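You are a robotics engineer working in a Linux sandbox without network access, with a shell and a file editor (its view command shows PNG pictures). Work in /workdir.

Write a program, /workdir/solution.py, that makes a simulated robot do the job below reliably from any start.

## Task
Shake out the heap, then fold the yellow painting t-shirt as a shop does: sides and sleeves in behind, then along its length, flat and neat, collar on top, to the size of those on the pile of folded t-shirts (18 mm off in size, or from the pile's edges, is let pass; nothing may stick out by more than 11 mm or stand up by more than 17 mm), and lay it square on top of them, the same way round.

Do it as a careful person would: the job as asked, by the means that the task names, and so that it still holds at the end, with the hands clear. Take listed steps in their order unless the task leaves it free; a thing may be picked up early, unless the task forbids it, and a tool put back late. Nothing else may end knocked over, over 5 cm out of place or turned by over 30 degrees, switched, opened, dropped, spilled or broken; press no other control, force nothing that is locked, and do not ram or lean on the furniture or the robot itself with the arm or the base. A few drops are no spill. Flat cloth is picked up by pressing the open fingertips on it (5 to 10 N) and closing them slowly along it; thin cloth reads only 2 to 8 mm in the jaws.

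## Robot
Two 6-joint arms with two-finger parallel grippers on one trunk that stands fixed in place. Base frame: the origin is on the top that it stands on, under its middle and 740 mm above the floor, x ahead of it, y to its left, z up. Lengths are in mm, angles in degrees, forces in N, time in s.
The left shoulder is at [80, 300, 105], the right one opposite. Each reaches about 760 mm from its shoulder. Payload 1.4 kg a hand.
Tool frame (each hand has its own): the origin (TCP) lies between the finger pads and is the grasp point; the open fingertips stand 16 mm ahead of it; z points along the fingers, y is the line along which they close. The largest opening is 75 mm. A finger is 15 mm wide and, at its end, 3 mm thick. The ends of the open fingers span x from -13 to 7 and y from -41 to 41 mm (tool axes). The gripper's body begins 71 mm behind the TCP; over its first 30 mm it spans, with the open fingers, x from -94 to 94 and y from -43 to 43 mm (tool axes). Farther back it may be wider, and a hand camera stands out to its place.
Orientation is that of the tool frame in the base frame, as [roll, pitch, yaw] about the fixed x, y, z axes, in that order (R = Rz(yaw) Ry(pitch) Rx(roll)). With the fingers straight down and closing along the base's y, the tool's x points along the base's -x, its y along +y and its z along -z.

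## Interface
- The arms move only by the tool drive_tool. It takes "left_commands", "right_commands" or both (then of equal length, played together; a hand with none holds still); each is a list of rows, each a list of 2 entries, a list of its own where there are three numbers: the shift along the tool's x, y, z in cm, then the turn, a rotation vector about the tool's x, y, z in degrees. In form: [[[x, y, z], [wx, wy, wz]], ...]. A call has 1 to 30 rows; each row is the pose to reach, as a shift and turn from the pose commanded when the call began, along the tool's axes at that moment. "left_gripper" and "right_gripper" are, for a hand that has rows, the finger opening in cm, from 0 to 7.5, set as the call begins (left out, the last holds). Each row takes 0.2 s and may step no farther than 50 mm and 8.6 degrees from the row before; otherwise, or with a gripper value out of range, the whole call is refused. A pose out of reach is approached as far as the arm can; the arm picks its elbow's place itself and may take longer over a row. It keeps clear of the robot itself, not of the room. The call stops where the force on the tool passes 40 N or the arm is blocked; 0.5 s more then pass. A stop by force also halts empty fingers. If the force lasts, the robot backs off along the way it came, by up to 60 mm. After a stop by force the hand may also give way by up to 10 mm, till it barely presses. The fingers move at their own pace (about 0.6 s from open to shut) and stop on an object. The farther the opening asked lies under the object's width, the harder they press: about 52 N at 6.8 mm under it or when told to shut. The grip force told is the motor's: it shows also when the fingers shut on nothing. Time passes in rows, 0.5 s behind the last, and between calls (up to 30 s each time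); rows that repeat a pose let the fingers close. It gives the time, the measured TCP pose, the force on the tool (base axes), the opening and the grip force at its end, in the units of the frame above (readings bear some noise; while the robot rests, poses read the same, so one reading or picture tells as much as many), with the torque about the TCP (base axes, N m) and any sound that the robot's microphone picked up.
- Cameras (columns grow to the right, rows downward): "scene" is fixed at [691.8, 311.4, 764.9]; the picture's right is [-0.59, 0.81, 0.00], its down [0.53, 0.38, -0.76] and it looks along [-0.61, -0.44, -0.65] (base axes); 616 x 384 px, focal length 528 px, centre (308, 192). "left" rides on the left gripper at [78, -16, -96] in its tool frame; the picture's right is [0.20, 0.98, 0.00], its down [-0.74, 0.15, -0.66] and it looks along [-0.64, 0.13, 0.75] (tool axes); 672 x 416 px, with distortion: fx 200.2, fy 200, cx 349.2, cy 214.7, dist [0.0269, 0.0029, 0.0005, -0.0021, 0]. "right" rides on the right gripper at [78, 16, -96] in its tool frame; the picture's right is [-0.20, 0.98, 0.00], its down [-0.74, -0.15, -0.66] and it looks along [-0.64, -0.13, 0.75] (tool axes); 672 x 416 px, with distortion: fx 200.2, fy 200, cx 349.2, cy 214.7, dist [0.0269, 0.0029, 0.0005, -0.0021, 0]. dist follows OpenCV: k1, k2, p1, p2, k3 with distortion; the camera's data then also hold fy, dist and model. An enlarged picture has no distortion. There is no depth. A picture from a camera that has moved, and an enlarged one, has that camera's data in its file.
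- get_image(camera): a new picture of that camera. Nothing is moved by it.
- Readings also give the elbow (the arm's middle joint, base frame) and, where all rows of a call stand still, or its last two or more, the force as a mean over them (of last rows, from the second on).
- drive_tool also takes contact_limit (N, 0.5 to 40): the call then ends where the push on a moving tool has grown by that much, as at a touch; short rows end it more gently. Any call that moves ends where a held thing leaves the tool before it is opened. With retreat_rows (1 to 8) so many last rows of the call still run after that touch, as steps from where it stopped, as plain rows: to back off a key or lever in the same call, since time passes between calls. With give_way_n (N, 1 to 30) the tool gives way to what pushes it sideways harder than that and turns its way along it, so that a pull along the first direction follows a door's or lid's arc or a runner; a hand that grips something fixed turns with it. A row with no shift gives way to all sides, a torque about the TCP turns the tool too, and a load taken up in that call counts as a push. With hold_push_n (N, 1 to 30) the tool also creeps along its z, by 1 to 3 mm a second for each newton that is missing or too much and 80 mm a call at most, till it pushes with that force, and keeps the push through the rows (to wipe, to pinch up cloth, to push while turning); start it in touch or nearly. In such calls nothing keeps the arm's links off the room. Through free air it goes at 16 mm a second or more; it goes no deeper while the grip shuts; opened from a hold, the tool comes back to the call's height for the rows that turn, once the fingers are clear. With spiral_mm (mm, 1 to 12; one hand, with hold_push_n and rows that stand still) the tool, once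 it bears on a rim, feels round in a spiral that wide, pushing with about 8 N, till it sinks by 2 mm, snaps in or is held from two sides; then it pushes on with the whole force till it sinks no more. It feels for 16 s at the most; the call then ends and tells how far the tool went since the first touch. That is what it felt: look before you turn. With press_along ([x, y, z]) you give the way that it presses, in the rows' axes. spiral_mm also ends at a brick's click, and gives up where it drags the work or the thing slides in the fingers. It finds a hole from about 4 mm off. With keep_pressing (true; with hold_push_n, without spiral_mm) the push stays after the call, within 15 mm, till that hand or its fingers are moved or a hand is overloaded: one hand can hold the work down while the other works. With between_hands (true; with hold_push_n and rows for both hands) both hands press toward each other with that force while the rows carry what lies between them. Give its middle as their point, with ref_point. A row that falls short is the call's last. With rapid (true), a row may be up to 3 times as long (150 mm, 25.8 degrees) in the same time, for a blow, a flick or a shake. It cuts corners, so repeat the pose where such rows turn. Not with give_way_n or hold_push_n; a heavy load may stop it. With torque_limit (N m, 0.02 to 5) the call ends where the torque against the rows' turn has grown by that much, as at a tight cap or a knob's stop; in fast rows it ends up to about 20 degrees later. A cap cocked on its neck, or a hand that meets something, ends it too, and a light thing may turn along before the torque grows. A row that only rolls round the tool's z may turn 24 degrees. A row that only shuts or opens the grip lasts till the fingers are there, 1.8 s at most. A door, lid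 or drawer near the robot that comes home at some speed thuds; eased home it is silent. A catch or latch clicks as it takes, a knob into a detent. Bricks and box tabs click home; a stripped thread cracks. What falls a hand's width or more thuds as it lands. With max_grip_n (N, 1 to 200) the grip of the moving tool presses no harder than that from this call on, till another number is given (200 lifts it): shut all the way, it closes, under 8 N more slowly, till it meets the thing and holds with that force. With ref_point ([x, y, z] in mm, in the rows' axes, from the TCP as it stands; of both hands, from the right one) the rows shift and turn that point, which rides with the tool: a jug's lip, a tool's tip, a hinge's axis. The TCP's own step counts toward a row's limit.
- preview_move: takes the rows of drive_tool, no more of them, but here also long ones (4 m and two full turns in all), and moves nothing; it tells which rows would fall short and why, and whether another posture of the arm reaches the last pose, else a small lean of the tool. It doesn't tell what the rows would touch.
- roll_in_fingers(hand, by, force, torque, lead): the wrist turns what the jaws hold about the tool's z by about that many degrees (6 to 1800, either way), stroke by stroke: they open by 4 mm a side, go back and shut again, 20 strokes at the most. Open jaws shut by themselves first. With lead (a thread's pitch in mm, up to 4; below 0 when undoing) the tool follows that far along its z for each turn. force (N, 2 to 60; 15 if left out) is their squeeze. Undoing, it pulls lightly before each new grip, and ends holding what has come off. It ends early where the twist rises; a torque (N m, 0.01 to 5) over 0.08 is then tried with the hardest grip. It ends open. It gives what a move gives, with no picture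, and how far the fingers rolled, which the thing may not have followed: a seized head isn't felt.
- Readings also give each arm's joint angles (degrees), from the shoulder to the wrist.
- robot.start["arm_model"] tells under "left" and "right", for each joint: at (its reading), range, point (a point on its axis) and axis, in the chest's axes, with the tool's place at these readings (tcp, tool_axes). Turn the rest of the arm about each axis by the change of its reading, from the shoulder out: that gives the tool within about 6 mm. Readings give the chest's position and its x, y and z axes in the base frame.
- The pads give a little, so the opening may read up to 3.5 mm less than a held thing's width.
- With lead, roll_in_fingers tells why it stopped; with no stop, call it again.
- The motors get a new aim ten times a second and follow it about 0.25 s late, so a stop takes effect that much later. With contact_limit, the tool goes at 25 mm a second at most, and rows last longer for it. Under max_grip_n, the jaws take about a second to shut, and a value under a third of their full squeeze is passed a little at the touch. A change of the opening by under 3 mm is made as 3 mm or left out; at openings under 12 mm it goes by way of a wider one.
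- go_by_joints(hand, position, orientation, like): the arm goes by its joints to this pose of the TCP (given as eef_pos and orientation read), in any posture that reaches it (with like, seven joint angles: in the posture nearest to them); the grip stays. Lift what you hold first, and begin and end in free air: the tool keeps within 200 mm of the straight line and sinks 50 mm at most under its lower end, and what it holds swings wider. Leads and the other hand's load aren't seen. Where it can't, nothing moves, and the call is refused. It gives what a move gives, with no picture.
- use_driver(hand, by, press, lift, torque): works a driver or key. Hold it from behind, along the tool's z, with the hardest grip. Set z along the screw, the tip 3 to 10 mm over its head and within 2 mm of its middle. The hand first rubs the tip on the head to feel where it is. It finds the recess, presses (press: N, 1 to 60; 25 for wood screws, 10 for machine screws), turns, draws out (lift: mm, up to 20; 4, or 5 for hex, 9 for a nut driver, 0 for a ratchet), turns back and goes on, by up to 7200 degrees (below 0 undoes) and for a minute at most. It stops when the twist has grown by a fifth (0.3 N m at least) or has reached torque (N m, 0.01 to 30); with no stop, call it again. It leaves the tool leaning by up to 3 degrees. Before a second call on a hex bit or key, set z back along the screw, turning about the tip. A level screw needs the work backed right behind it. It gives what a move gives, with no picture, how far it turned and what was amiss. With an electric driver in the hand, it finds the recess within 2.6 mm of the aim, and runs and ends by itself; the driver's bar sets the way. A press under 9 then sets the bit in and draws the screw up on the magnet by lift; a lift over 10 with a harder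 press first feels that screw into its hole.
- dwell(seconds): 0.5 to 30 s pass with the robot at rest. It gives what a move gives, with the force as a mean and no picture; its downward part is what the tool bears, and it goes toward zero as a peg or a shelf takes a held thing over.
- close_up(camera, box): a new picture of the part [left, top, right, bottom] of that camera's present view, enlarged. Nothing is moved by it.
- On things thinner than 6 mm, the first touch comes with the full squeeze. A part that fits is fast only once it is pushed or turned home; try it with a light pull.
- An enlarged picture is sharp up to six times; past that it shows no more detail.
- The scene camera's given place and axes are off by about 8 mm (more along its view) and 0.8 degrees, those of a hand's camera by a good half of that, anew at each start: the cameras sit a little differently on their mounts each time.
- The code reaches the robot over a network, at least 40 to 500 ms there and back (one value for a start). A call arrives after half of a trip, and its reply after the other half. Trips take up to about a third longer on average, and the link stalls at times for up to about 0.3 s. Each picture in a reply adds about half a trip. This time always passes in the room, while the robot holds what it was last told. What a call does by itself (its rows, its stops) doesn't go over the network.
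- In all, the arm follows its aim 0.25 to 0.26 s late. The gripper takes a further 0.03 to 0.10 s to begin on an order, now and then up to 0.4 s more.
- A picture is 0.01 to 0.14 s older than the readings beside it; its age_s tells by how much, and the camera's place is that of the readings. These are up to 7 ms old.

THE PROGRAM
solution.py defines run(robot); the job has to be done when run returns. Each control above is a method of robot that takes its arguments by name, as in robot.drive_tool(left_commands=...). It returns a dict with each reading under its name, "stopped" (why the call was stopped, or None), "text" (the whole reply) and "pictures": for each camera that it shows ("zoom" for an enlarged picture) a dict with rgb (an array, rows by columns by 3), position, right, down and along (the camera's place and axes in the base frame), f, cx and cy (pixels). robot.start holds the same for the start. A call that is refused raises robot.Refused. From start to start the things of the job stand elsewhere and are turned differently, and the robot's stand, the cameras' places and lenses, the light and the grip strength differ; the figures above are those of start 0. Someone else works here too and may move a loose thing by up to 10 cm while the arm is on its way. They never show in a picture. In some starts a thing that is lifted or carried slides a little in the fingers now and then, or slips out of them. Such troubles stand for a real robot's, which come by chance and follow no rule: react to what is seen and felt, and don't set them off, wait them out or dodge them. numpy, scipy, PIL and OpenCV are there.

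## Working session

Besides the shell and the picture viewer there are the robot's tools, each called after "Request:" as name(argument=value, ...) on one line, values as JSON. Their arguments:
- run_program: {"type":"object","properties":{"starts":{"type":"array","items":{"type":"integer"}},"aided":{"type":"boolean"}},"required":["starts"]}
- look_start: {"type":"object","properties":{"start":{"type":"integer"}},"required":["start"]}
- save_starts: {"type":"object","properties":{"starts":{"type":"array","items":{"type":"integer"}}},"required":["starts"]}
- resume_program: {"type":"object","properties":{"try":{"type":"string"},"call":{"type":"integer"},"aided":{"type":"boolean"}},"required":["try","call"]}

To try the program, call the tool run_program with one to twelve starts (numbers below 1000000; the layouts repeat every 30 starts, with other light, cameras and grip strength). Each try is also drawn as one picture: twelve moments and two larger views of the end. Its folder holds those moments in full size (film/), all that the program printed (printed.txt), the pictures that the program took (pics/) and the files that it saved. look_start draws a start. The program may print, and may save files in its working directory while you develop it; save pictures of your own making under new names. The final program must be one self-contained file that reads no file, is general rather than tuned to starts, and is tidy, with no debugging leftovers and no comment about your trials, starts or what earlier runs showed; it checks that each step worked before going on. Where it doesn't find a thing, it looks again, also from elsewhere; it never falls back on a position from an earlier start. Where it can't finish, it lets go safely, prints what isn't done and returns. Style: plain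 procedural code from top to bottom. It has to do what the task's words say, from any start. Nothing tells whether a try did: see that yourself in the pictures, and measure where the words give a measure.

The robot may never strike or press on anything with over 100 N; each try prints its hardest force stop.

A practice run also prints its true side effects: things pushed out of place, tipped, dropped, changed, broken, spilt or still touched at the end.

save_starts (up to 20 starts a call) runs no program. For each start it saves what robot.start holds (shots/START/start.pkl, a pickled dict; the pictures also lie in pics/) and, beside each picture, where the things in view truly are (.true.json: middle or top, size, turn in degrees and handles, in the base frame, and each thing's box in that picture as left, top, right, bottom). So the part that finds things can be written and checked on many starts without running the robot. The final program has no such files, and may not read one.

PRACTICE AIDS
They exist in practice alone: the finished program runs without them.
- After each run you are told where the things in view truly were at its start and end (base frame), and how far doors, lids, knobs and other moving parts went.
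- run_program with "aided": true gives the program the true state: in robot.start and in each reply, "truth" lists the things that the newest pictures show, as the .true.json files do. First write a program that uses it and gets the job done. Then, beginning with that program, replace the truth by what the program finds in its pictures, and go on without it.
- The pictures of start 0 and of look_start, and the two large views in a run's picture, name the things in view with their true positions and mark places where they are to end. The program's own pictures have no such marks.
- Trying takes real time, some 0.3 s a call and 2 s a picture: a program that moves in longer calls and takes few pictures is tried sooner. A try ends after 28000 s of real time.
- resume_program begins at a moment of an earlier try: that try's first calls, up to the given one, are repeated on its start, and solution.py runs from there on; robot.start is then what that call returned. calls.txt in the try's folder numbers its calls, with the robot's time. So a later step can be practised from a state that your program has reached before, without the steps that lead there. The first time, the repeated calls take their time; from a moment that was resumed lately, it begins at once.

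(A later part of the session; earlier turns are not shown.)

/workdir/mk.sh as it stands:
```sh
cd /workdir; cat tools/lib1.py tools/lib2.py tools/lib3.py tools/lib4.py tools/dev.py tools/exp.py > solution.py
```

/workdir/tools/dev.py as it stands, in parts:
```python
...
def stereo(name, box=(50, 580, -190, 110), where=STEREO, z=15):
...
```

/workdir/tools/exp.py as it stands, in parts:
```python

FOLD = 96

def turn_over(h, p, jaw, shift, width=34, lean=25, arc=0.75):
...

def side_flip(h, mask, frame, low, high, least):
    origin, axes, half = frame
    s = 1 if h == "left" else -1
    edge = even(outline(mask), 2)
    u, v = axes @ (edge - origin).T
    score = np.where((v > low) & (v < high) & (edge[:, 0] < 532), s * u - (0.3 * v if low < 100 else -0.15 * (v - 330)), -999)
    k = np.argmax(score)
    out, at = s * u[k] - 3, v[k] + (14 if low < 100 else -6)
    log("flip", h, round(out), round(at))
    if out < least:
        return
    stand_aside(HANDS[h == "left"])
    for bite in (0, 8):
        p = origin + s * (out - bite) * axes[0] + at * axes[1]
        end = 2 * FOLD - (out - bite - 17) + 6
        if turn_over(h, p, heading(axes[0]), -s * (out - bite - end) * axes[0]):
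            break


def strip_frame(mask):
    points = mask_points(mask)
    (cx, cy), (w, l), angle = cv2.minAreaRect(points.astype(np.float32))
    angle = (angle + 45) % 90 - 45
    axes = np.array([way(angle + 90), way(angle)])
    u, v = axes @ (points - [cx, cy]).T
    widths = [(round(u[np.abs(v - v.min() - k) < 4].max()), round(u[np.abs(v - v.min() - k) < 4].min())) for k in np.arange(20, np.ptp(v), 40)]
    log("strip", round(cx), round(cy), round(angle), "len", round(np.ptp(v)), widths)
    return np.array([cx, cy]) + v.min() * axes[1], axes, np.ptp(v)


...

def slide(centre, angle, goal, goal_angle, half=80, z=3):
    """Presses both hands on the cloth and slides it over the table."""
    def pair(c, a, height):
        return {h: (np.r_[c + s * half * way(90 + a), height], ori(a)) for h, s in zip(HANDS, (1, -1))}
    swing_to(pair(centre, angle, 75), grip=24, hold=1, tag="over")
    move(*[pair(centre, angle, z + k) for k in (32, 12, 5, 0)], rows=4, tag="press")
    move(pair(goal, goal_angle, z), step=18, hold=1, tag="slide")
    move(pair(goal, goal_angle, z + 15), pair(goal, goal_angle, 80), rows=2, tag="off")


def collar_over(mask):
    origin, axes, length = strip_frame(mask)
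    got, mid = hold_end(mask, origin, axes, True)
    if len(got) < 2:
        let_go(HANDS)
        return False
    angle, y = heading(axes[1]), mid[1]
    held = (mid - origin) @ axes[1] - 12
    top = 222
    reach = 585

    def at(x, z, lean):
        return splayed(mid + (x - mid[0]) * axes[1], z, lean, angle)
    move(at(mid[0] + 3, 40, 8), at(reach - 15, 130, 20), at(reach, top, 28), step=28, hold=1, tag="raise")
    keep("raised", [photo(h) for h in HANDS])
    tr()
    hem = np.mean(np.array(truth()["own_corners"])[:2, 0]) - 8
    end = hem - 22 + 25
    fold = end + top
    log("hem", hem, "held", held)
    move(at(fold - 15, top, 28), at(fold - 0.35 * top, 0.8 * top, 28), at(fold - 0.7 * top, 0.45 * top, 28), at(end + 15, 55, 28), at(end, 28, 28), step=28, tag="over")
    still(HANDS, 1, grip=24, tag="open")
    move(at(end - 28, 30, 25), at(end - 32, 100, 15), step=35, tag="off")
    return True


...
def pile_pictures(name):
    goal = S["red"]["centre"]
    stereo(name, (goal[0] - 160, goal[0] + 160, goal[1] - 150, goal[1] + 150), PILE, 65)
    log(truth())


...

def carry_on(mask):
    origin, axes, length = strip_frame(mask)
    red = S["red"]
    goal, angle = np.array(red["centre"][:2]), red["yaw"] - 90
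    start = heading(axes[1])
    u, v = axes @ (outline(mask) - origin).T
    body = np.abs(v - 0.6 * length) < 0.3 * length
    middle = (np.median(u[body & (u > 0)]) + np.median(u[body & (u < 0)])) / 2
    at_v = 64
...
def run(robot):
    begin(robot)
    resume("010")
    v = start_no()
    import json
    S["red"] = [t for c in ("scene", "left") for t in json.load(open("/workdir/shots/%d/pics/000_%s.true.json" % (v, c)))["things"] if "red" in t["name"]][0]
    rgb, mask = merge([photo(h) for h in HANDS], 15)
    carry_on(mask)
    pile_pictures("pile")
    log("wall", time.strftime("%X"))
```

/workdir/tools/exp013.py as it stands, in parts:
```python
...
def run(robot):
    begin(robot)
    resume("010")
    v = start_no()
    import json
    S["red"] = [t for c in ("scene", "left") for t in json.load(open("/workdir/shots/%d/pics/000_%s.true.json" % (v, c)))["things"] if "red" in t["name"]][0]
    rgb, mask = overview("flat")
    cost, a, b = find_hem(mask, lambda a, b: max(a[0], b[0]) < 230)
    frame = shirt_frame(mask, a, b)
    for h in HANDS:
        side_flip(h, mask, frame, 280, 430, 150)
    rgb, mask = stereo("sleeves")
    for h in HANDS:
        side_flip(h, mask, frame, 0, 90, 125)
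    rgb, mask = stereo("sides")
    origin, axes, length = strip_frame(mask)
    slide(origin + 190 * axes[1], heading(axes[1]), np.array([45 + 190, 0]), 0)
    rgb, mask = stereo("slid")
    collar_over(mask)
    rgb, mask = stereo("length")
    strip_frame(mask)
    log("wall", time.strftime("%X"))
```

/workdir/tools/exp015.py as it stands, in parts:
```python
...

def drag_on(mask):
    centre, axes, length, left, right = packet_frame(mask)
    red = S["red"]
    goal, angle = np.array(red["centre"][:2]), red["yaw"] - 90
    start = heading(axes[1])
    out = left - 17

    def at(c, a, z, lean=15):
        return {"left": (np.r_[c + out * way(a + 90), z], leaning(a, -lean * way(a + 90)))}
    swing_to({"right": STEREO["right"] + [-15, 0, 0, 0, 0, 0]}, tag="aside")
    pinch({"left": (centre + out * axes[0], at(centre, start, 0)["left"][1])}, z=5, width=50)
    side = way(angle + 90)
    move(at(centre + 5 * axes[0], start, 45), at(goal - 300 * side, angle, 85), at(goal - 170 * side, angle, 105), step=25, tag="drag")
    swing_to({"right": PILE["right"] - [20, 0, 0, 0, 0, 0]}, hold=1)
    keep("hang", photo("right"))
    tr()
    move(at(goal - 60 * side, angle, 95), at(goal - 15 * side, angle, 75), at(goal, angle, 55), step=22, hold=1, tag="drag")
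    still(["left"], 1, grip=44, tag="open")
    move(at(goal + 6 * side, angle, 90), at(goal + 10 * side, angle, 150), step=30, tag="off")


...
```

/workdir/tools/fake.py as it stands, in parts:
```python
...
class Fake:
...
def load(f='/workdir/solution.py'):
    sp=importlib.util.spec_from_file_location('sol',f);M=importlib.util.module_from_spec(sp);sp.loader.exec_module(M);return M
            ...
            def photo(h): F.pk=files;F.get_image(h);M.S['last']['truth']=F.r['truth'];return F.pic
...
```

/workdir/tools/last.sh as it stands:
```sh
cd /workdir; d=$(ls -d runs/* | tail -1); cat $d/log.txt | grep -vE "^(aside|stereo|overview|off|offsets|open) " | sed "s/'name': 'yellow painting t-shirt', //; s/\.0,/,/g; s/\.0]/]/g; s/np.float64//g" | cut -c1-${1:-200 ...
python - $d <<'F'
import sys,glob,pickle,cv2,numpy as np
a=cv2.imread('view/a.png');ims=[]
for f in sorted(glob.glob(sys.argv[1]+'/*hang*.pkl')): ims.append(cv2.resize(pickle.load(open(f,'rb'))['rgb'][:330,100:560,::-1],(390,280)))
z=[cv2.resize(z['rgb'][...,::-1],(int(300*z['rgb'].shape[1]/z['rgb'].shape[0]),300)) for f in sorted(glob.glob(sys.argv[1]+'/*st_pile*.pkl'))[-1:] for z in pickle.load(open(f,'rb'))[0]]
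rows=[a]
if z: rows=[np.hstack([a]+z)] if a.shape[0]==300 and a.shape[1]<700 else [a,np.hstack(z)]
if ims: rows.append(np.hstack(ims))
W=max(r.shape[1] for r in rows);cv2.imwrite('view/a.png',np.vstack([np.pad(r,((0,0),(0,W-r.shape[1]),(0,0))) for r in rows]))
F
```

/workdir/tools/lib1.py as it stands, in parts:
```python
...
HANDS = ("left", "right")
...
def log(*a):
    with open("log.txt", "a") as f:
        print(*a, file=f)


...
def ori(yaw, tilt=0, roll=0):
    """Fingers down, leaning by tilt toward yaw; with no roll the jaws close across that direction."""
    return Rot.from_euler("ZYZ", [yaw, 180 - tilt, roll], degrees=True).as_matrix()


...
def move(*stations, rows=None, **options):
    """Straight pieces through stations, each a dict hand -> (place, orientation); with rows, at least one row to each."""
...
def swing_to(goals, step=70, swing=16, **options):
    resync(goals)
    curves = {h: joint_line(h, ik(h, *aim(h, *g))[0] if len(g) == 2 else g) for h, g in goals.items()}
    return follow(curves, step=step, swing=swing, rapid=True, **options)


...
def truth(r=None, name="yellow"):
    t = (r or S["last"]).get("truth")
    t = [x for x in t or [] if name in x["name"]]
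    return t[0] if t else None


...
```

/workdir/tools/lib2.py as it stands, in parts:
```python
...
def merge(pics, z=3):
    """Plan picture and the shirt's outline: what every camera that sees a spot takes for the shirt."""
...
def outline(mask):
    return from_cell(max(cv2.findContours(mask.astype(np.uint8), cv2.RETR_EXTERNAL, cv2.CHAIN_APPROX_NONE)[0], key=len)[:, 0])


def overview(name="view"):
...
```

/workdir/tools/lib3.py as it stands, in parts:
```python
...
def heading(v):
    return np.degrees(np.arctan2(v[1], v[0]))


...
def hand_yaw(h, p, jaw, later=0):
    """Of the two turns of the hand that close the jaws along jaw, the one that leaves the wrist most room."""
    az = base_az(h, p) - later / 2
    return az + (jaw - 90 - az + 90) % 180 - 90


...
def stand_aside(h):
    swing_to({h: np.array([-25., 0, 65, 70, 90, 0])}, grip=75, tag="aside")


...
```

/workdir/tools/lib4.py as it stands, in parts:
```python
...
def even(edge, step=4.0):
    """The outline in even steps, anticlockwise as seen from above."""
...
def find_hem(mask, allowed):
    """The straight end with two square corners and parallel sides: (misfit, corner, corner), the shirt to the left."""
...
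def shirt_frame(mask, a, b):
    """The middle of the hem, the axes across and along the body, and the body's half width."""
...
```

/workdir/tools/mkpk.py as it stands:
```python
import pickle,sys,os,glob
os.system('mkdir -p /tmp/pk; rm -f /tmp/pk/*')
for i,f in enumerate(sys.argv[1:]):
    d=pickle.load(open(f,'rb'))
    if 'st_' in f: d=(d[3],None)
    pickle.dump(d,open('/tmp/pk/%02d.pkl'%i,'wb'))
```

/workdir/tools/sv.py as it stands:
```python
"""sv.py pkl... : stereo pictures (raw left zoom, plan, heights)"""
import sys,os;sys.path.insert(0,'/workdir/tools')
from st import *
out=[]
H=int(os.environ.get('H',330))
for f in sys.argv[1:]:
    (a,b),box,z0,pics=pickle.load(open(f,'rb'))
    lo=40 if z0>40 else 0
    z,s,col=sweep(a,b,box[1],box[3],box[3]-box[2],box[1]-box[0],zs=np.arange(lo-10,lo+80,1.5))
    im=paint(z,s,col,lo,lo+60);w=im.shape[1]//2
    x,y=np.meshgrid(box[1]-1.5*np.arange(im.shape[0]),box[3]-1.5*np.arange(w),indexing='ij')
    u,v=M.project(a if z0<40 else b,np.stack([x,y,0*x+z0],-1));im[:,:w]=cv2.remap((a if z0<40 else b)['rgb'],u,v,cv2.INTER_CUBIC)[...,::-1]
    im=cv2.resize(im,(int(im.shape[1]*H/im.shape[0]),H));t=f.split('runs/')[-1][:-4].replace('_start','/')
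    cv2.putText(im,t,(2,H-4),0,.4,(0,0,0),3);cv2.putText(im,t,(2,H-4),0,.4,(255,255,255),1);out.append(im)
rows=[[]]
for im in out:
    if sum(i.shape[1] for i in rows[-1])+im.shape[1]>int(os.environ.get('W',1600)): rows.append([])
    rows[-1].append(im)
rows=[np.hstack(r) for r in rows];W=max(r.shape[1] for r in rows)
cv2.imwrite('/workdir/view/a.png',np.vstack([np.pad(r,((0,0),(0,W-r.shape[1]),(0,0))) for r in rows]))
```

Request:
resume_program(try="013_start14", call=121, aided=true)

```text
start 14: the program ran to its end; ended at 196 s after 21 calls; force stops 0; side effects: none; picture: runs/018_start14/film.png
truly, at the start (base frame, mm): yellow painting t-shirt middle [245.0, 61.0, 35.0], its own corners (two of the hem, then the upper outer ends) [[250.0, 142.0, 2.0], [268.0, 66.0, 1.0], [147.0, 44.0, 1.0], [318.0, 122.0, 3.0]], the middle of its top edge [192.0, -30.0, 2.0], 17% lying open; folded red t-shirt middle [336.0, 415.0, 31.0], turned 93.0 degrees; folded blue t-shirt middle [325.0, 409.0, 10.0], turned 91.0 degrees
truly, at the end (base frame, mm): yellow painting t-shirt middle [329.0, 433.0, 58.0], its own corners (two of the hem, then the upper outer ends) [[252.0, 500.0, 53.0], [249.0, 342.0, 52.0], [326.0, 429.0, 55.0], [323.0, 442.0, 54.0]], the middle of its top edge [219.0, 417.0, 43.0], 26% lying open; folded red t-shirt middle [336.0, 415.0, 31.0], turned 93.0 degrees; folded blue t-shirt middle [325.0, 409.0, 10.0], turned 91.0 degrees
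```

```bash
cd /workdir; sh tools/last.sh 330
```

```text
wall 11:54:32
strip 372 -40 0 len 228 [(98, -116), (108, -116), (114, -116), (118, -116), (120, -116), (118, -110)]
edge {'left': (108.99999999999999), 'right': (119.00000000000001)} skew -10 55 0
over t=172.5/5 | l [320  62  97] e[ 2  2 -2]/0 tilt31 F[0 0 2] o58.0 g0 | r [ 323 -166  100] e[-1 -2 -1]/0 tilt54 F[ 2 -2  1] o54.0 g0 c184 
down t=173.8/9 | l [321  64  32] e[ 1  0 -2]/0 tilt31 F[-3  1  0] o58.0 g0 | r [ 323 -166   35] e[ 0 -2 -1]/0 tilt54 F[ 0 -1  2] o54.0 g0 c186 
under t=175.4/20 | l [321  46  32] e[ 1  0 -2]/0 tilt31 F[-1  1  1] o58.0 g0 | r [ 323 -129   35] e[ 0 -1 -2]/0 tilt54 F[2 0 0] o54.0 g0 c131 
shut t=177.6/43 | l [322  45  33] e[ 0  2 -3]/1 tilt31 F[-1  0  1] o6.8 g41 | r [ 323 -128   36] e[-1 -2 -2]/0 tilt54 F[-2 -1  0] o2.9 g53 c129 
{'left': array([75.58180027,  0.09777056]), 'right': array([-75.8891941 ,   3.69990395])}
lift t=180.0/70 | l [352  59 205] e[ 0  0 -2]/0 tilt30 F[-3  1 -2] o6.8 g40 | r [ 353 -140  204] e[ 0 -1 -1]/0 tilt54 F[-2  1 -3] o2.9 g53 c156 
{'centre': [380, -25, 149], 'corners': [[430, -144, 83], [434, 90, 104], [309, 75, 211], [306, -140, 187]], 'top_z': 223, 'own_corners': [[327, 45, 182], [305, -107, 174], [374, -26, 136], [374, -11, 141]], 'lies_open': 0.18, 'neck': [297, -26, 159]}
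carry t=184.8/120 | l [324 499 200] e[3 5 0]/2 tilt16 F[-2 -3 -2] o6.7 g39 | r [342 314 199] e[ 1 -2 -2]/0 tilt63 F[7 8 1] o2.9 g53 c88 
{'centre': [366, 432, 143], 'corners': [[427, 329, 62], [405, 553, 125], [280, 509, 203], [305, 310, 157]], 'top_z': 230, 'own_corners': [[308, 498, 170], [302, 341, 150], [364, 432, 133], [362, 446, 138]], 'lies_open': 0.17, 'neck': [292, 424, 136]}
lower t=187.8/157 | l [277 501  76] e[ 4  4 -3]/1 tilt12 F[0 1 4] o6.7 g39 | r [293 314  79] e[ 0 -4 -9]/1 tilt59 F[-1 -2  2] o2.9 g53 c63 
{'centre': [330, 431, 58], 'corners': [[431, 328, 51], [388, 558, 53], [229, 511, 59], [260, 301, 49]], 'top_z': 96, 'own_corners': [[254, 496, 52], [250, 342, 52], [326, 429, 55], [323, 442, 53]], 'lies_open': 0.24, 'neck': [226, 419, 44]}
ease t=189.1/176 | l [275 498  78] e[ 2  2 -2]/1 tilt11 F[1 2 2] o6.7 g39 | r [294 316  86] e[ 0 -2 -6]/1 tilt59 F[-3 -4  1] o2.9 g53 c60 
STEREO 5 pile
   T [[252, 500, 53], [249, 342, 52], [326, 429, 55], [323, 442, 54]] [219, 417, 43] 0.26 96.0
{'centre': [329, 433, 58], 'corners': [[431, 328, 51], [388, 560, 46], [225, 532, 58], [259, 300, 49]], 'top_z': 96, 'own_corners': [[252, 500, 53], [249, 342, 52], [326, 429, 55], [323, 442, 54]], 'lies_open': 0.26, 'neck': [219, 417, 43]}
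wall 11:58:10
```

View /workdir/view/a.png

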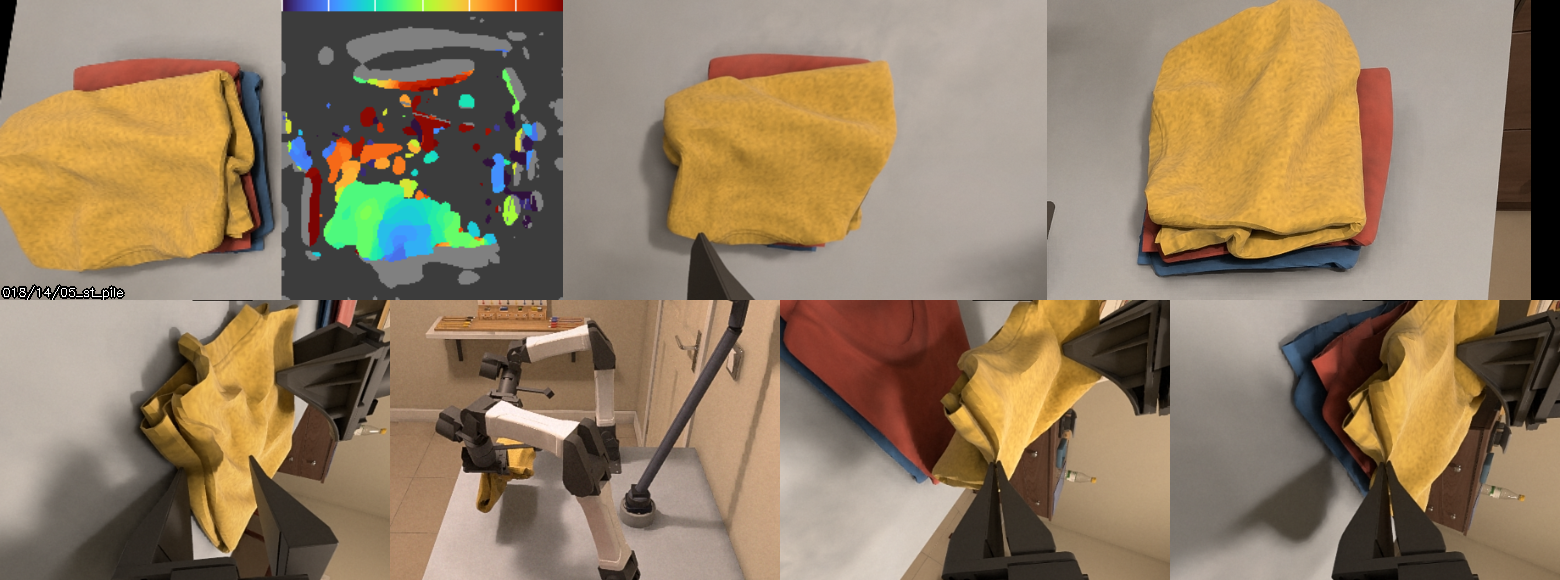

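```bash
cd /workdir; cp tools/exp.py tools/exp018.py; python - <<'F'
s=open('tools/exp.py').read()
a=s.index('def side_flip');b=s.index('def strip_frame')
s=s[:a]+'''def body_flip(h, mask, frame, at):
    origin, axes, half = frame
    s = 1 if h == "left" else -1
    u, v = axes @ (even(outline(mask), 2) - origin).T
    out = (s * u[np.abs(v - at) < 6]).max()
    stand_aside(HANDS[h == "left"])
    for bite in (3, 11):
        end = 2 * FOLD - (out - bite - 17) - 4
        log("body flip", h, round(out), at, round(end))
        if turn_over(h, origin + s * (out - bite) * axes[0] + at * axes[1], heading(axes[0]), -s * (out - bite - end) * axes[0]):
            break


def sleeve_flip(h, mask, frame, rise):
    origin, axes, half = frame
    s = 1 if h == "left" else -1
    edge = even(outline(mask), 2)
    u, v = axes @ (edge - origin).T
    k = np.argmax(np.where((v > 250) & (v < 430) & (edge[:, 0] < 532), s * u - 0.15 * (v - 330), -999))
    out, at = s * u[k], v[k]
    stand_aside(HANDS[h == "left"])
    for bite in (3, 11):
        end = 2 * FOLD - (max(out, 232) - bite - 17) + 6
        log("sleeve flip", h, round(out), round(at), round(end))
        if turn_over(h, origin + s * (out - bite) * axes[0] + at * axes[1], heading(axes[0]), -s * (out - bite - end) * axes[0] + rise * axes[1]):
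            break


'''+s[b:]
a=s.index('def slide');b=s.index('def collar_over')
s=s[:a]+'''def slide(h, p, shift, z=2):
    """Presses one hand on the cloth and slides it over the table."""
    R = ori(hand_yaw(h, p + shift, heading(shift) + 90 if 0 else 0))
    stand_aside(HANDS[h == "left"])
    swing_to({h: (np.r_[p, 75], R)}, grip=24, hold=1, tag="over")
    move(*[{h: (np.r_[p, z + k], R)} for k in (32, 12, 5, 0)], rows=4, tag="press")
    move({h: (np.r_[p + shift, z], R)}, step=18, hold=1, tag="slide")
    move({h: (np.r_[p + shift, z + 15], R)}, {h: (np.r_[p + shift, 80], R)}, rows=2, tag="off")


'''+s[b:]
s=s.replace('''    hem = np.mean(np.array(truth()["own_corners"])[:2, 0]) - 8
    end = hem - 22 + 25
''','''    hem = reach - (held + 12 + 82 - top)
    log("true hem", np.mean(np.array(truth()["own_corners"])[:2, 0]) - 8)
    end = hem - 22
''')
s=s.replace("FOLD = 96","FOLD = 93")
a=s.index('    rgb, mask = merge([photo(h) for h in HANDS], 15)\n    carry_on')
s=s[:a]+'''    rgb, mask = overview("flat")
    cost, a, b = find_hem(mask, lambda a, b: max(a[0], b[0]) < 230)
    frame = shirt_frame(mask, a, b)
    for h, at in zip(HANDS, (70, 120)):
        body_flip(h, mask, frame, at)
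    rgb, mask = stereo("body", (50, 580, -330, 240))
    for h, rise in zip(HANDS, (25, 10)):
        sleeve_flip(h, mask, frame, rise)
    rgb, mask = stereo("sides")
    origin, axes, length = strip_frame(mask)
    slide("right" if origin[1] > 0 else "left", origin + 60 * axes[1], np.array([62 - origin[0], 0]))
    rgb, mask = stereo("slid")
    collar_over(mask)
    rgb, mask = stereo("length")
    strip_frame(mask)
    log("wall", time.strftime("%X"))
'''
open('tools/exp.py','w').write(s)
F
sh mk.sh; python tools/mkpk.py runs/013_start14/01_flat.pkl runs/013_start14/01_flat.pkl runs/013_start14/03_st_sides.pkl runs/013_start14/04_st_slid.pkl; python - <<'F'
import pickle,glob
T=pickle.load(open('/tmp/pk/00.pkl','rb'))[1]
for f in glob.glob('/tmp/pk/*.pkl'):
    d=pickle.load(open(f,'rb'));pickle.dump((d[0],T),open(f,'wb'))
F
PK=/tmp/pk python tools/fake.py 14; cat /tmp/f_start14/log.txt | cut -c1-200 | grep -vE "^(aside|stereo|overview|off|offsets|open|over|shut) "
```

```text
14 clock 90.0
wall 12:00:40
VIEW 1 flat area 0.88
   T [[141, 122, 3], [139, -204, 11], [504, -285, 6], [511, 188, 17]] [570, -75, -43] 0.89 33.0
body flip left 174 70 28
press t=8.6/0 | l [209 119  15] e[0 0 0]/0 tilt1 F[ 0 -1  0] o34.0 g0 c345 
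arc t=12.2/0 | l [207 -29  31] e[0 0 0]/0 tilt19 F[ 0 -1  0] o4.0 g0 c170 
body flip right 172 120 30
press t=21.2/0 | r [ 258 -221   15] e[0 0 0]/0 tilt3 F[ 0 -1  0] o34.0 g0 c457 
arc t=24.6/0 | r [258 -76  31] e[0 0 0]/0 tilt25 F[ 0 -1  0] o4.0 g0 c277 
STEREO 2 body
   T [[141, 122, 3], [139, -204, 11], [504, -285, 6], [511, 188, 17]] [570, -75, -43] 0.89 33.0
sleeve flip left 238 359 -26
press t=35.4/0 | l [498 183  15] e[0 0 0]/0 tilt1 F[ 0 -1  0] o34.0 g0 c492 
arc t=40.2/1 | l [513 -78  29] e[0 0 0]/0 tilt32 F[ 0 -1  0] o4.0 g0 c314 
sleeve flip right 228 347 -20
press t=49.0/1 | r [ 484 -278   15] e[0 0 0]/0 tilt3 F[ 0 -1  0] o34.0 g0 c510 
arc t=53.6/1 | r [489 -29  31] e[0 0 0]/0 tilt27 F[ 0 -1  0] o4.0 g0 c351 
STEREO 3 sides
   T [[141, 122, 3], [139, -204, 11], [504, -285, 6], [511, 188, 17]] [570, -75, -43] 0.89 33.0
strip 347 -64 0 len 434 [(102, -110), (106, -112), (110, -114), (116, -118), (118, -116), (116, -110), (112, -108), (108, -106), (104, -104), (102, -102), (94, -104)]
press t=65.4/1 | l [190 -64  18] e[0 0 0]/0 tilt1 F[ 0 -1  0] o24.0 g0 c134 
slide t=67.2/1 | l [122 -64  18] e[0 0 0]/0 tilt1 F[ 0 -1  0] o24.0 g0 c108 
STEREO 4 slid
   T [[141, 122, 3], [139, -204, 11], [504, -285, 6], [511, 188, 17]] [570, -75, -43] 0.89 33.0
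strip 326 -34 1 len 459 [(97, -119), (102, -120), (110, -120), (119, -119), (123, -121), (116, -116), (112, -110), (107, -109), (103, -105), (101, -102), (96, -98)]
press t=76.8/1 | l [520  55  15] e[0 0 0]/0 tilt27 F[ 0 -1  0] o34.0 g0 | r [ 532 -119   15] e[0 0 0]/0 tilt25 F[ 0 -1  0] o34.0 g0 c71 
raise t=80.6/1 | l [575  56 233] e[0 0 0]/0 tilt45 F[ 0 -1  0] o4.0 g0 | r [ 579 -118  235] e[0 0 0]/0 tilt40 F[ 0 -1  0] o4.0 g0 c72 
   T [[141, 122, 3], [139, -204, 11], [504, -285, 6], [511, 188, 17]] [570, -75, -43] 0.89 33.0
true hem 132.0
hem 295.7156077121603 held 417.2843922878397
STEREO 6 length
   T [[141, 122, 3], [139, -204, 11], [504, -285, 6], [511, 188, 17]] [570, -75, -43] 0.89 33.0
strip 326 -34 1 len 459 [(97, -119), (102, -120), (110, -120), (119, -119), (123, -121), (116, -116), (112, -110), (107, -109), (103, -105), (101, -102), (96, -98)]
wall 12:00:41
```

Request:
resume_program(try="010_start14", call=57, aided=true)

```text
start 14: the program ran to its end; ended at 175 s after 65 calls; force stops 0; side effects: none; picture: runs/019_start14/film.png
truly, at the start (base frame, mm): yellow painting t-shirt middle [245.0, 61.0, 35.0], its own corners (two of the hem, then the upper outer ends) [[250.0, 142.0, 2.0], [268.0, 66.0, 1.0], [147.0, 44.0, 1.0], [318.0, 122.0, 3.0]], the middle of its top edge [192.0, -30.0, 2.0], 17% lying open; folded red t-shirt middle [336.0, 415.0, 31.0], turned 93.0 degrees; folded blue t-shirt middle [325.0, 409.0, 10.0], turned 91.0 degrees
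truly, at the end (base frame, mm): yellow painting t-shirt middle [358.0, -57.0, 15.0], its own corners (two of the hem, then the upper outer ends) [[278.0, -21.0, 8.0], [264.0, -95.0, 7.0], [340.0, -133.0, 14.0], [329.0, -26.0, 12.0]], the middle of its top edge [242.0, -81.0, 2.0], 27% lying open; folded red t-shirt middle [336.0, 415.0, 31.0], turned 93.0 degrees; folded blue t-shirt middle [325.0, 409.0, 10.0], turned 91.0 degrees
```

```bash
cd /workdir; sh tools/last.sh 230 60 | grep -vE "^(over|press) "
```

```text
wall 12:01:06
VIEW 1 flat area 0.88
   T [[141, 122, 3], [139, -204, 11], [504, -285, 6], [511, 188, 17]] [570, -75, -43] 0.89 33.0
body flip left 175 70 27
shut t=91.1/23 | l [205 115  18] e[ 2  4 -3]/1 tilt2 F[ 2 -1 10] o2.2 g54 c341 
arc t=93.7/43 | l [207 -31  33] e[ 0  0 -2]/1 tilt17 F[-2  4 -1] o2.2 g54 c169 
body flip right 171 120 31
shut t=103.4/83 | r [ 257 -219   17] e[ 2 -2 -2]/1 tilt2 F[-1  0  6] o1.6 g53 c456 
arc t=105.6/103 | r [257 -77  32] e[ 1  0 -1]/1 tilt24 F[-3 -4  1] o1.6 g53 c278 
STEREO 2 body
   T [[149, -31, 22], [144, -109, 8], [433, -266, 10], [455, 173, 14]] [575, -73, -33] 0.66 31.0
sleeve flip left 215 308 -20
shut t=117.9/150 | l [444 158  18] e[ 1  2 -3]/1 tilt1 F[ 0 -1  5] o2.3 g53 c464 
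arc t=121.1/184 | l [463 -71  32] e[ 1  0 -1]/1 tilt24 F[1 1 1] o2.3 g53 c279 
sleeve flip right 210 285 -20
shut t=130.2/218 | r [ 422 -255   18] e[ 2 -3 -3]/1 tilt2 F[2 1 7] o2.9 g53 c506 
arc t=133.4/240 | r [429 -27  32] e[ 1  0 -1]/1 tilt22 F[-4 -5 -1] o2.9 g53 c319 
STEREO 3 sides
   T [[153, -33, 15], [144, -109, 8], [450, -28, 24], [476, -86, 14]] [568, -72, -38] 0.49 37.0
strip 351 -60 0 len 426 [(84, -96), (90, -92), (94, -92), (96, -100), (102, -96), (98, -98), (98, -98), (94, -96), (92, -94), (90, -90), (78, -90)]
slide t=146.8/280 | l [124 -56  21] e[-2 -4 -3]/1 tilt0 F[ 2 -1  3] o23.8 g0 c116 
STEREO 4 slid
   T [[85, -29, 15], [75, -105, 9], [393, -27, 24], [417, -86, 14]] [542, -74, 2] 0.52 37.0
strip 302 -57 0 len 468 [(87, -93), (93, -91), (95, -91), (97, -91), (101, -95), (99, -101), (97, -97), (95, -97), (91, -97), (89, -97), (85, -95), (31, -73)]
shut t=162.1/353 | l [501  28  20] e[ 1  2 -5]/1 tilt28 F[-4  2  5] o5.2 g6 | r [ 514 -143   20] e[ 4 -1 -5]/2 tilt26 F[-4 -1  5] o2.7 g53 c72 
raise t=164.7/372 | l [575  31 230] e[1 0 3]/1 tilt47 F[-1  1 -1] o3.1 g53 | r [ 577 -145  233] e[1 1 2]/1 tilt40 F[-4 -1 -3] o2.7 g53 c77 
   T [[292, -25, 15], [284, -100, 9], [511, -53, 100], [561, -77, 134]] [612, -79, 214] 0.37 233.0
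true hem 280.0
hem 283.0 held 430.0
STEREO 6 length
   T [[278, -21, 8], [264, -95, 7], [340, -133, 14], [329, -26, 12]] [242, -81, 2] 0.27 47.0
strip 350 -62 1 len 235 [(84, -98), (101, -101), (100, -94), (103, -97), (102, -98), (103, -97)]
wall 12:08:16
```

View /workdir/view/a.png

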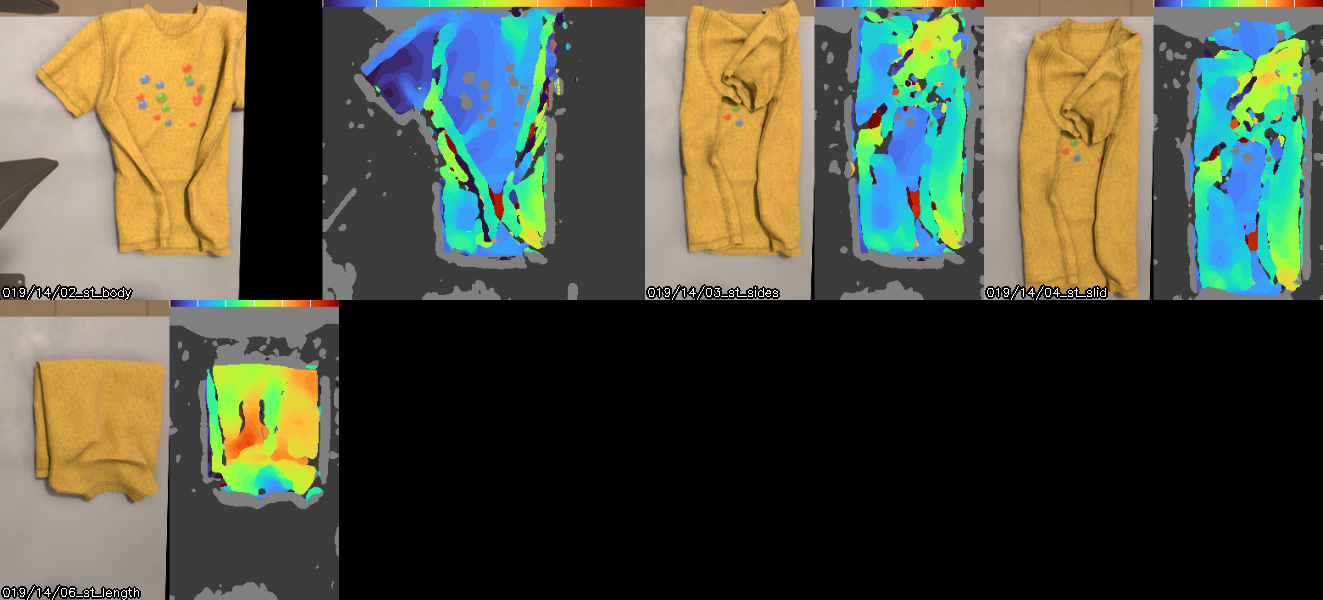

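```bash
cd /workdir; cp tools/exp.py tools/exp019.py; cat runs/014_start14/log.txt | cut -c1-330 | tail -12; python - <<'F'
s=open('tools/exp.py').read()
o=open('tools/exp015.py').read()
a=s.index('def carry_on');b=s.index('def run')
s=s[:a]+o[o.index('def drag_on'):o.index('def run')]+s[b:]
s=s.replace("FOLD = 93","FOLD = 103")
s=s.replace("zip(HANDS, (70, 120))","zip(HANDS, (90, 90))").replace("zip(HANDS, (25, 10))","zip(HANDS, (15, 15))")
s=s.replace("end = 2 * FOLD - (max(out, 232) - bite - 17) + 6","end = 2 * FOLD - (max(out, 240) - bite - 17) - 2")
s=s.replace("s * u - 0.15 * (v - 330)","s * u + 0.2 * (v - 330)")
s=s.replace('rgb, mask = stereo("body", (50, 580, -330, 240))','rgb, mask = overview("body")')
s=s.replace("end = hem - 22","end = hem - 24")
s=s.replace('''    strip_frame(mask)
    log("wall"''','''    drag_on(mask)
    pile_pictures("pile")
    log("wall"''')
open('tools/exp.py','w').write(s)
F
sh mk.sh;PK=/tmp/pk python tools/fake.py 14
```

```text
shut t=180.6/94 | l [372  63  24] e[ 0  2 -4]/1 tilt17 F[-2  2  4] o6.8 g27 c350 
drag t=184.0/136 | l [339 350 122] e[ 1  0 -1]/0 tilt16 F[-2 -1 -2] o6.7 g26 c517 
 t=185.8/154 | r [431 -34 308] e[-2  0 -1]/0 tilt52 F[-4  0 -3] o75.1 g0 c360 
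   T [[270, 343, 88], [253, 210, 11], [335, 288, 16], [327, 301, 34]] [237, 291, 31] 0.25 139.0
drag t=188.6/192 | l [329 516  73] e[ 2  4 -2]/1 tilt17 F[-2 -4  0] o6.8 g27 c433 
open t=189.6/203 | l [329 518  71] e[ 1  2 -1]/1 tilt16 F[ 0 -1 -1] o43.7 g0 c433 
off t=191.0/214 | l [325 527 165] e[1 1 0]/0 tilt15 F[2 2 1] o43.7 g0 c429 
stereo t=194.2/218 | l [232 545 294] e[1 0 0]/0 tilt33 F[0 1 2] o74.9 g0 | r [317  78 308] e[ 0 -1 -2]/0 tilt52 F[3 1 1] o75.1 g0 c262 
STEREO 2 pile
   T [[260, 495, 61], [254, 266, 21], [330, 408, 46], [322, 430, 46]] [221, 420, 43] 0.32 80.0
{'name': 'yellow painting t-shirt', 'centre': [345.0, 422.0, 52.0], 'corners': [[454.0, 303.0, 50.0], [436.0, 545.0, 53.0], [242.0, 534.0, 55.0], [254.0, 266.0, 21.0]], 'top_z': 80.0, 'own_corners': [[260.0, 495.0, 61.0], [254.0, 266.0, 21.0], [330.0, 408.0, 46.0], [322.0, 430.0, 46.0]], 'lies_open': 0.32, 'neck': [221.0, 420.0,
wall 11:32:02
14 clock 109.80000000000001
```

Request:
resume_program(try="010_start14", call=57, aided=true)

```text
start 14: the program ran to its end; ended at 204 s after 83 calls; force stops 0; side effects: none; picture: runs/020_start14/film.png
truly, at the start (base frame, mm): yellow painting t-shirt middle [245.0, 61.0, 35.0], its own corners (two of the hem, then the upper outer ends) [[250.0, 142.0, 2.0], [268.0, 66.0, 1.0], [147.0, 44.0, 1.0], [318.0, 122.0, 3.0]], the middle of its top edge [192.0, -30.0, 2.0], 17% lying open; folded red t-shirt middle [336.0, 415.0, 31.0], turned 93.0 degrees; folded blue t-shirt middle [325.0, 409.0, 10.0], turned 91.0 degrees
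truly, at the end (base frame, mm): yellow painting t-shirt middle [347.0, 420.0, 55.0], its own corners (two of the hem, then the upper outer ends) [[263.0, 473.0, 55.0], [272.0, 338.0, 47.0], [318.0, 361.0, 48.0], [306.0, 465.0, 50.0]], the middle of its top edge [222.0, 416.0, 43.0], 29% lying open; folded red t-shirt middle [335.0, 418.0, 31.0], turned 94.0 degrees; folded blue t-shirt middle [325.0, 410.0, 10.0], turned 91.0 degrees
```

```bash
cd /workdir; sh tools/last.sh 300 60 | grep -vE "^(over|press) "
```

```text
wall 12:10:48
VIEW 1 flat area 0.88
   T [[141, 122, 3], [139, -204, 11], [504, -285, 6], [511, 188, 17]] [570, -75, -43] 0.89 33.0
body flip left 172 90 50
shut t=91.1/16 | l [227 113  18] e[ 2  4 -3]/1 tilt2 F[-1  1  8] o2.3 g53 c345 
arc t=93.2/25 | l [228  -9  32] e[ 0  1 -1]/1 tilt19 F[0 1 0] o2.2 g53 c194 
body flip right 170 90 52
shut t=102.4/52 | r [ 225 -216   17] e[ 2 -3 -2]/2 tilt2 F[1 2 5] o0.0 g38 c448 
body flip right 170 90 60
shut t=107.8/71 | r [ 226 -211   18] e[ 1 -1 -3]/1 tilt2 F[ 0 -1  3] o2.2 g53 c441 
arc t=109.6/83 | r [ 227 -104   32] e[ 1 -1 -1]/1 tilt24 F[-2 -4 -1] o2.2 g53 c283 
VIEW 2 body area 0.68
   T [[146, -12, 14], [148, -130, 6], [463, -285, 8], [456, 168, 13]] [574, -71, -36] 0.7 35.0
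sleeve flip left 218 315 -16
shut t=121.5/113 | l [455 159  18] e[ 0  3 -3]/1 tilt2 F[ 4 -1  6] o2.5 g52 c471 
arc t=124.7/130 | l [460 -70  31] e[ 1  0 -1]/1 tilt23 F[ 2 -2  1] o2.5 g52 c278 
sleeve flip right 227 321 -16
shut t=133.7/153 | r [ 454 -276   18] e[ 3 -2 -3]/1 tilt2 F[ 3 -1  6] o2.5 g53 c510 
arc t=137.2/170 | r [469 -33  32] e[ 1 -1 -1]/1 tilt23 F[-4 -4  0] o2.3 g53 c345 
STEREO 3 sides
   T [[147, -12, 14], [148, -130, 6], [483, -31, 23], [469, -85, 16]] [575, -71, -35] 0.55 30.0
strip 347 -63 2 len 429 [(107, -90), (109, -97), (106, -107), (104, -108), (110, -108), (111, -108), (105, -109), (102, -111), (96, -110), (90, -110), (85, -112)]
slide t=155.2/222 | l [124 -65  21] e[-2 -4 -3]/1 tilt1 F[ 2 -2  4] o23.9 g0 c107 
STEREO 4 slid
   T [[87, -6, 14], [86, -127, 6], [429, -34, 24], [413, -88, 16]] [545, -76, 2] 0.58 31.0
strip 306 -64 0 len 468 [(106, -92), (106, -96), (104, -100), (104, -102), (108, -108), (110, -108), (110, -106), (106, -106), (100, -106), (96, -106), (90, -104), (36, -68)]
shut t=170.3/266 | l [508  20  20] e[ 0  3 -5]/1 tilt28 F[-3  2  5] o2.3 g53 | r [ 514 -148   21] e[ 4 -3 -5]/2 tilt26 F[ 0  0 10] o7.0 g6 c69 
raise t=173.0/282 | l [576  23 229] e[0 1 3]/1 tilt48 F[ 5 -2  3] o2.2 g53 | r [ 577 -150  233] e[1 0 2]/1 tilt40 F[-7 -2 -5] o4.0 g53 c75 
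   T [[290, -17, 13], [293, -137, 7], [540, -43, 134], [567, -87, 131]] [602, -80, 227] 0.4 238.0
true hem 283.5
hem 284.0 held 429.0
STEREO 6 length
   T [[272, -20, 10], [277, -140, 6], [322, -119, 10], [317, -28, 9]] [233, -73, 2] 0.29 44.0
strip 348 -70 2 len 235 [(71, -107), (106, -110), (107, -106), (105, -109), (102, -110), (111, -109)]
shut t=189.5/344 | l [347  20  24] e[-2  4 -4]/1 tilt17 F[1 0 3] o7.4 g34 c309 
drag t=193.1/364 | l [343 339 120] e[-3  0  1]/0 tilt16 F[0 0 0] o7.0 g33 c516 
 t=194.9/378 | r [431 -35 308] e[-1  0 -2]/0 tilt52 F[-3  0 -2] o75.1 g0 c350 
   T [[272, 328, 73], [277, 228, 6], [323, 249, 10], [314, 319, 69]] [235, 299, 27] 0.22 140.0
drag t=197.8/400 | l [334 505  72] e[-3  3 -1]/1 tilt17 F[-1 -2  2] o7.2 g32 c428 
STEREO 8 pile
   T [[263, 473, 55], [272, 338, 47], [318, 361, 48], [306, 465, 50]] [222, 416, 43] 0.29 90.0
{'centre': [347, 420, 55], 'corners': [[454, 308, 56], [433, 535, 46], [240, 526, 53], [229, 319, 64]], 'top_z': 90, 'own_corners': [[263, 473, 55], [272, 338, 47], [318, 361, 48], [306, 465, 50]], 'lies_open': 0.29, 'neck': [222, 416, 43]}
wall 12:17:47
```

View /workdir/view/a.png

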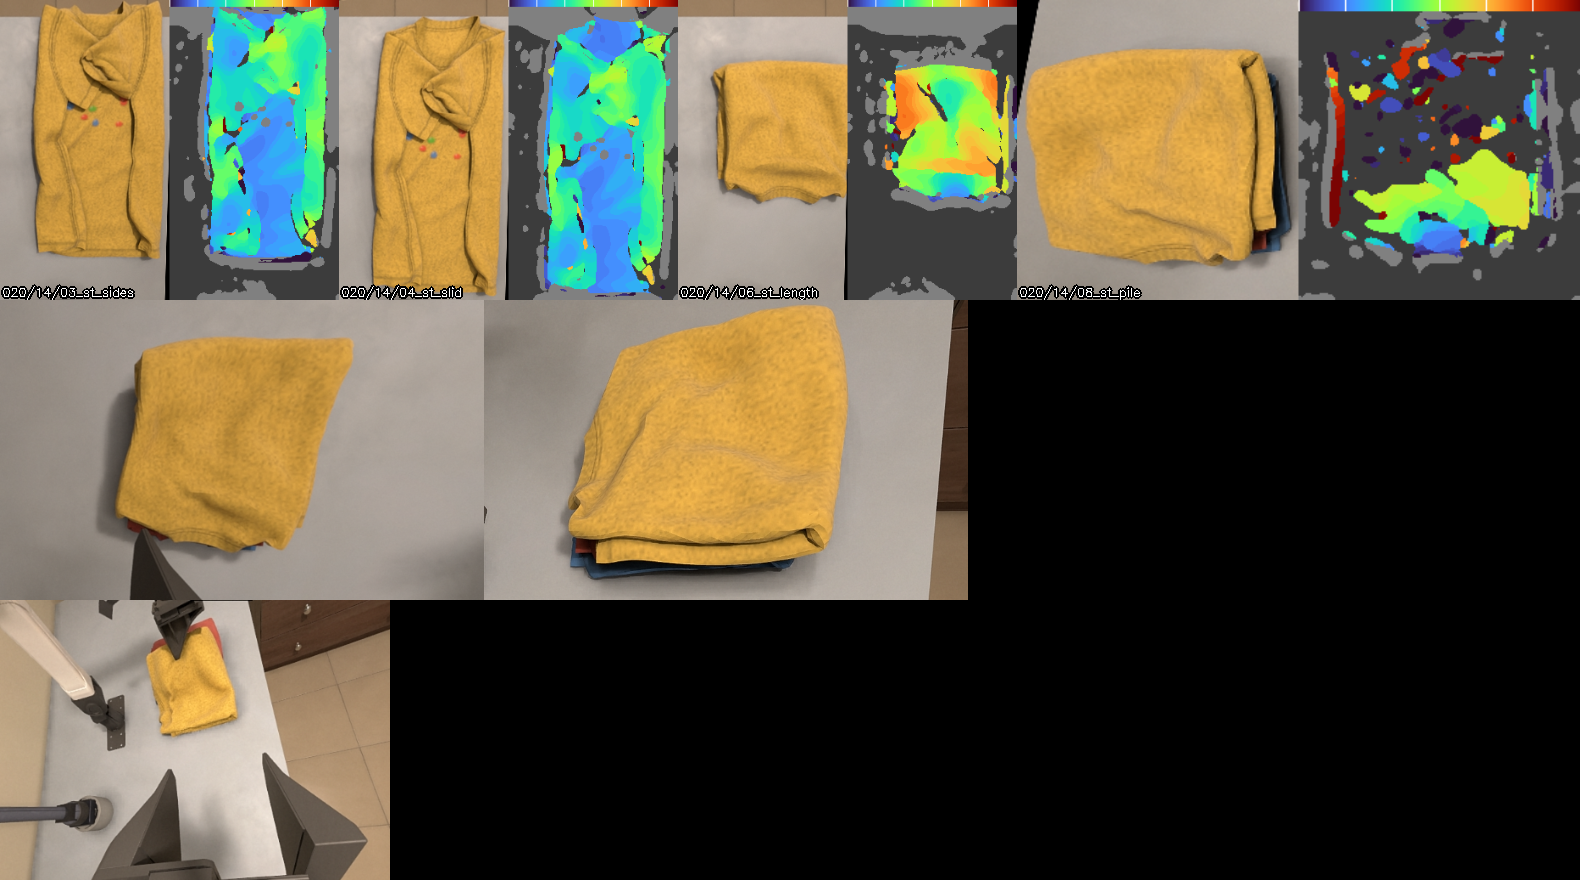

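```bash
cd /workdir; cp tools/exp.py tools/exp020.py; cat tools/sheet.py; W=150 L=10 python tools/sheet.py 010; python -c "
import cv2;print(cv2.imread('view/a.png').shape)"
```

```text
"""sheet.py run [starts] : one row of plan views per start"""
import sys,glob,cv2,numpy as np,os
run=sys.argv[1];W=int(os.environ.get('W',200));first=int(os.environ.get('F',0));last=int(os.environ.get('L',99))
ds=sorted(glob.glob(f'/workdir/runs/{run}_start*'),key=lambda d:int(d.split('start')[-1].split('_')[0]))
if sys.argv[2:]: ds=[d for d in ds if d.split('start')[-1].split('_')[0] in sys.argv[2:]]
rows=[]
for d in ds:
    fs=sorted(glob.glob(d+'/[0-9][0-9]_*.png'));fs=fs[first:last]
    r=[]
    for f in fs:
        im=cv2.imread(f);im=cv2.resize(im,(W,int(W*.825)),interpolation=cv2.INTER_AREA)
        cv2.putText(im,d.split('start')[-1]+' '+os.path.basename(f)[:-4],(2,11),0,.4,(0,0,0),3);cv2.putText(im,d.split('start')[-1]+' '+os.path.basename(f)[:-4],(2,11),0,.4,(255,255,255),1);r.append(im)
    rows.append(r)
if os.environ.get('C'):
    c=int(os.environ['C']);a=sum(rows,[]);rows=[a[i:i+c] for i in range(0,len(a),c)]
n=max(map(len,rows));z=np.zeros((int(W*.825),W,3),np.uint8)
cv2.imwrite('/workdir/view/a.png',np.vstack([np.hstack(r+[z]*(n-len(r))) for r in rows if r]))
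(1476, 1500, 3)
```

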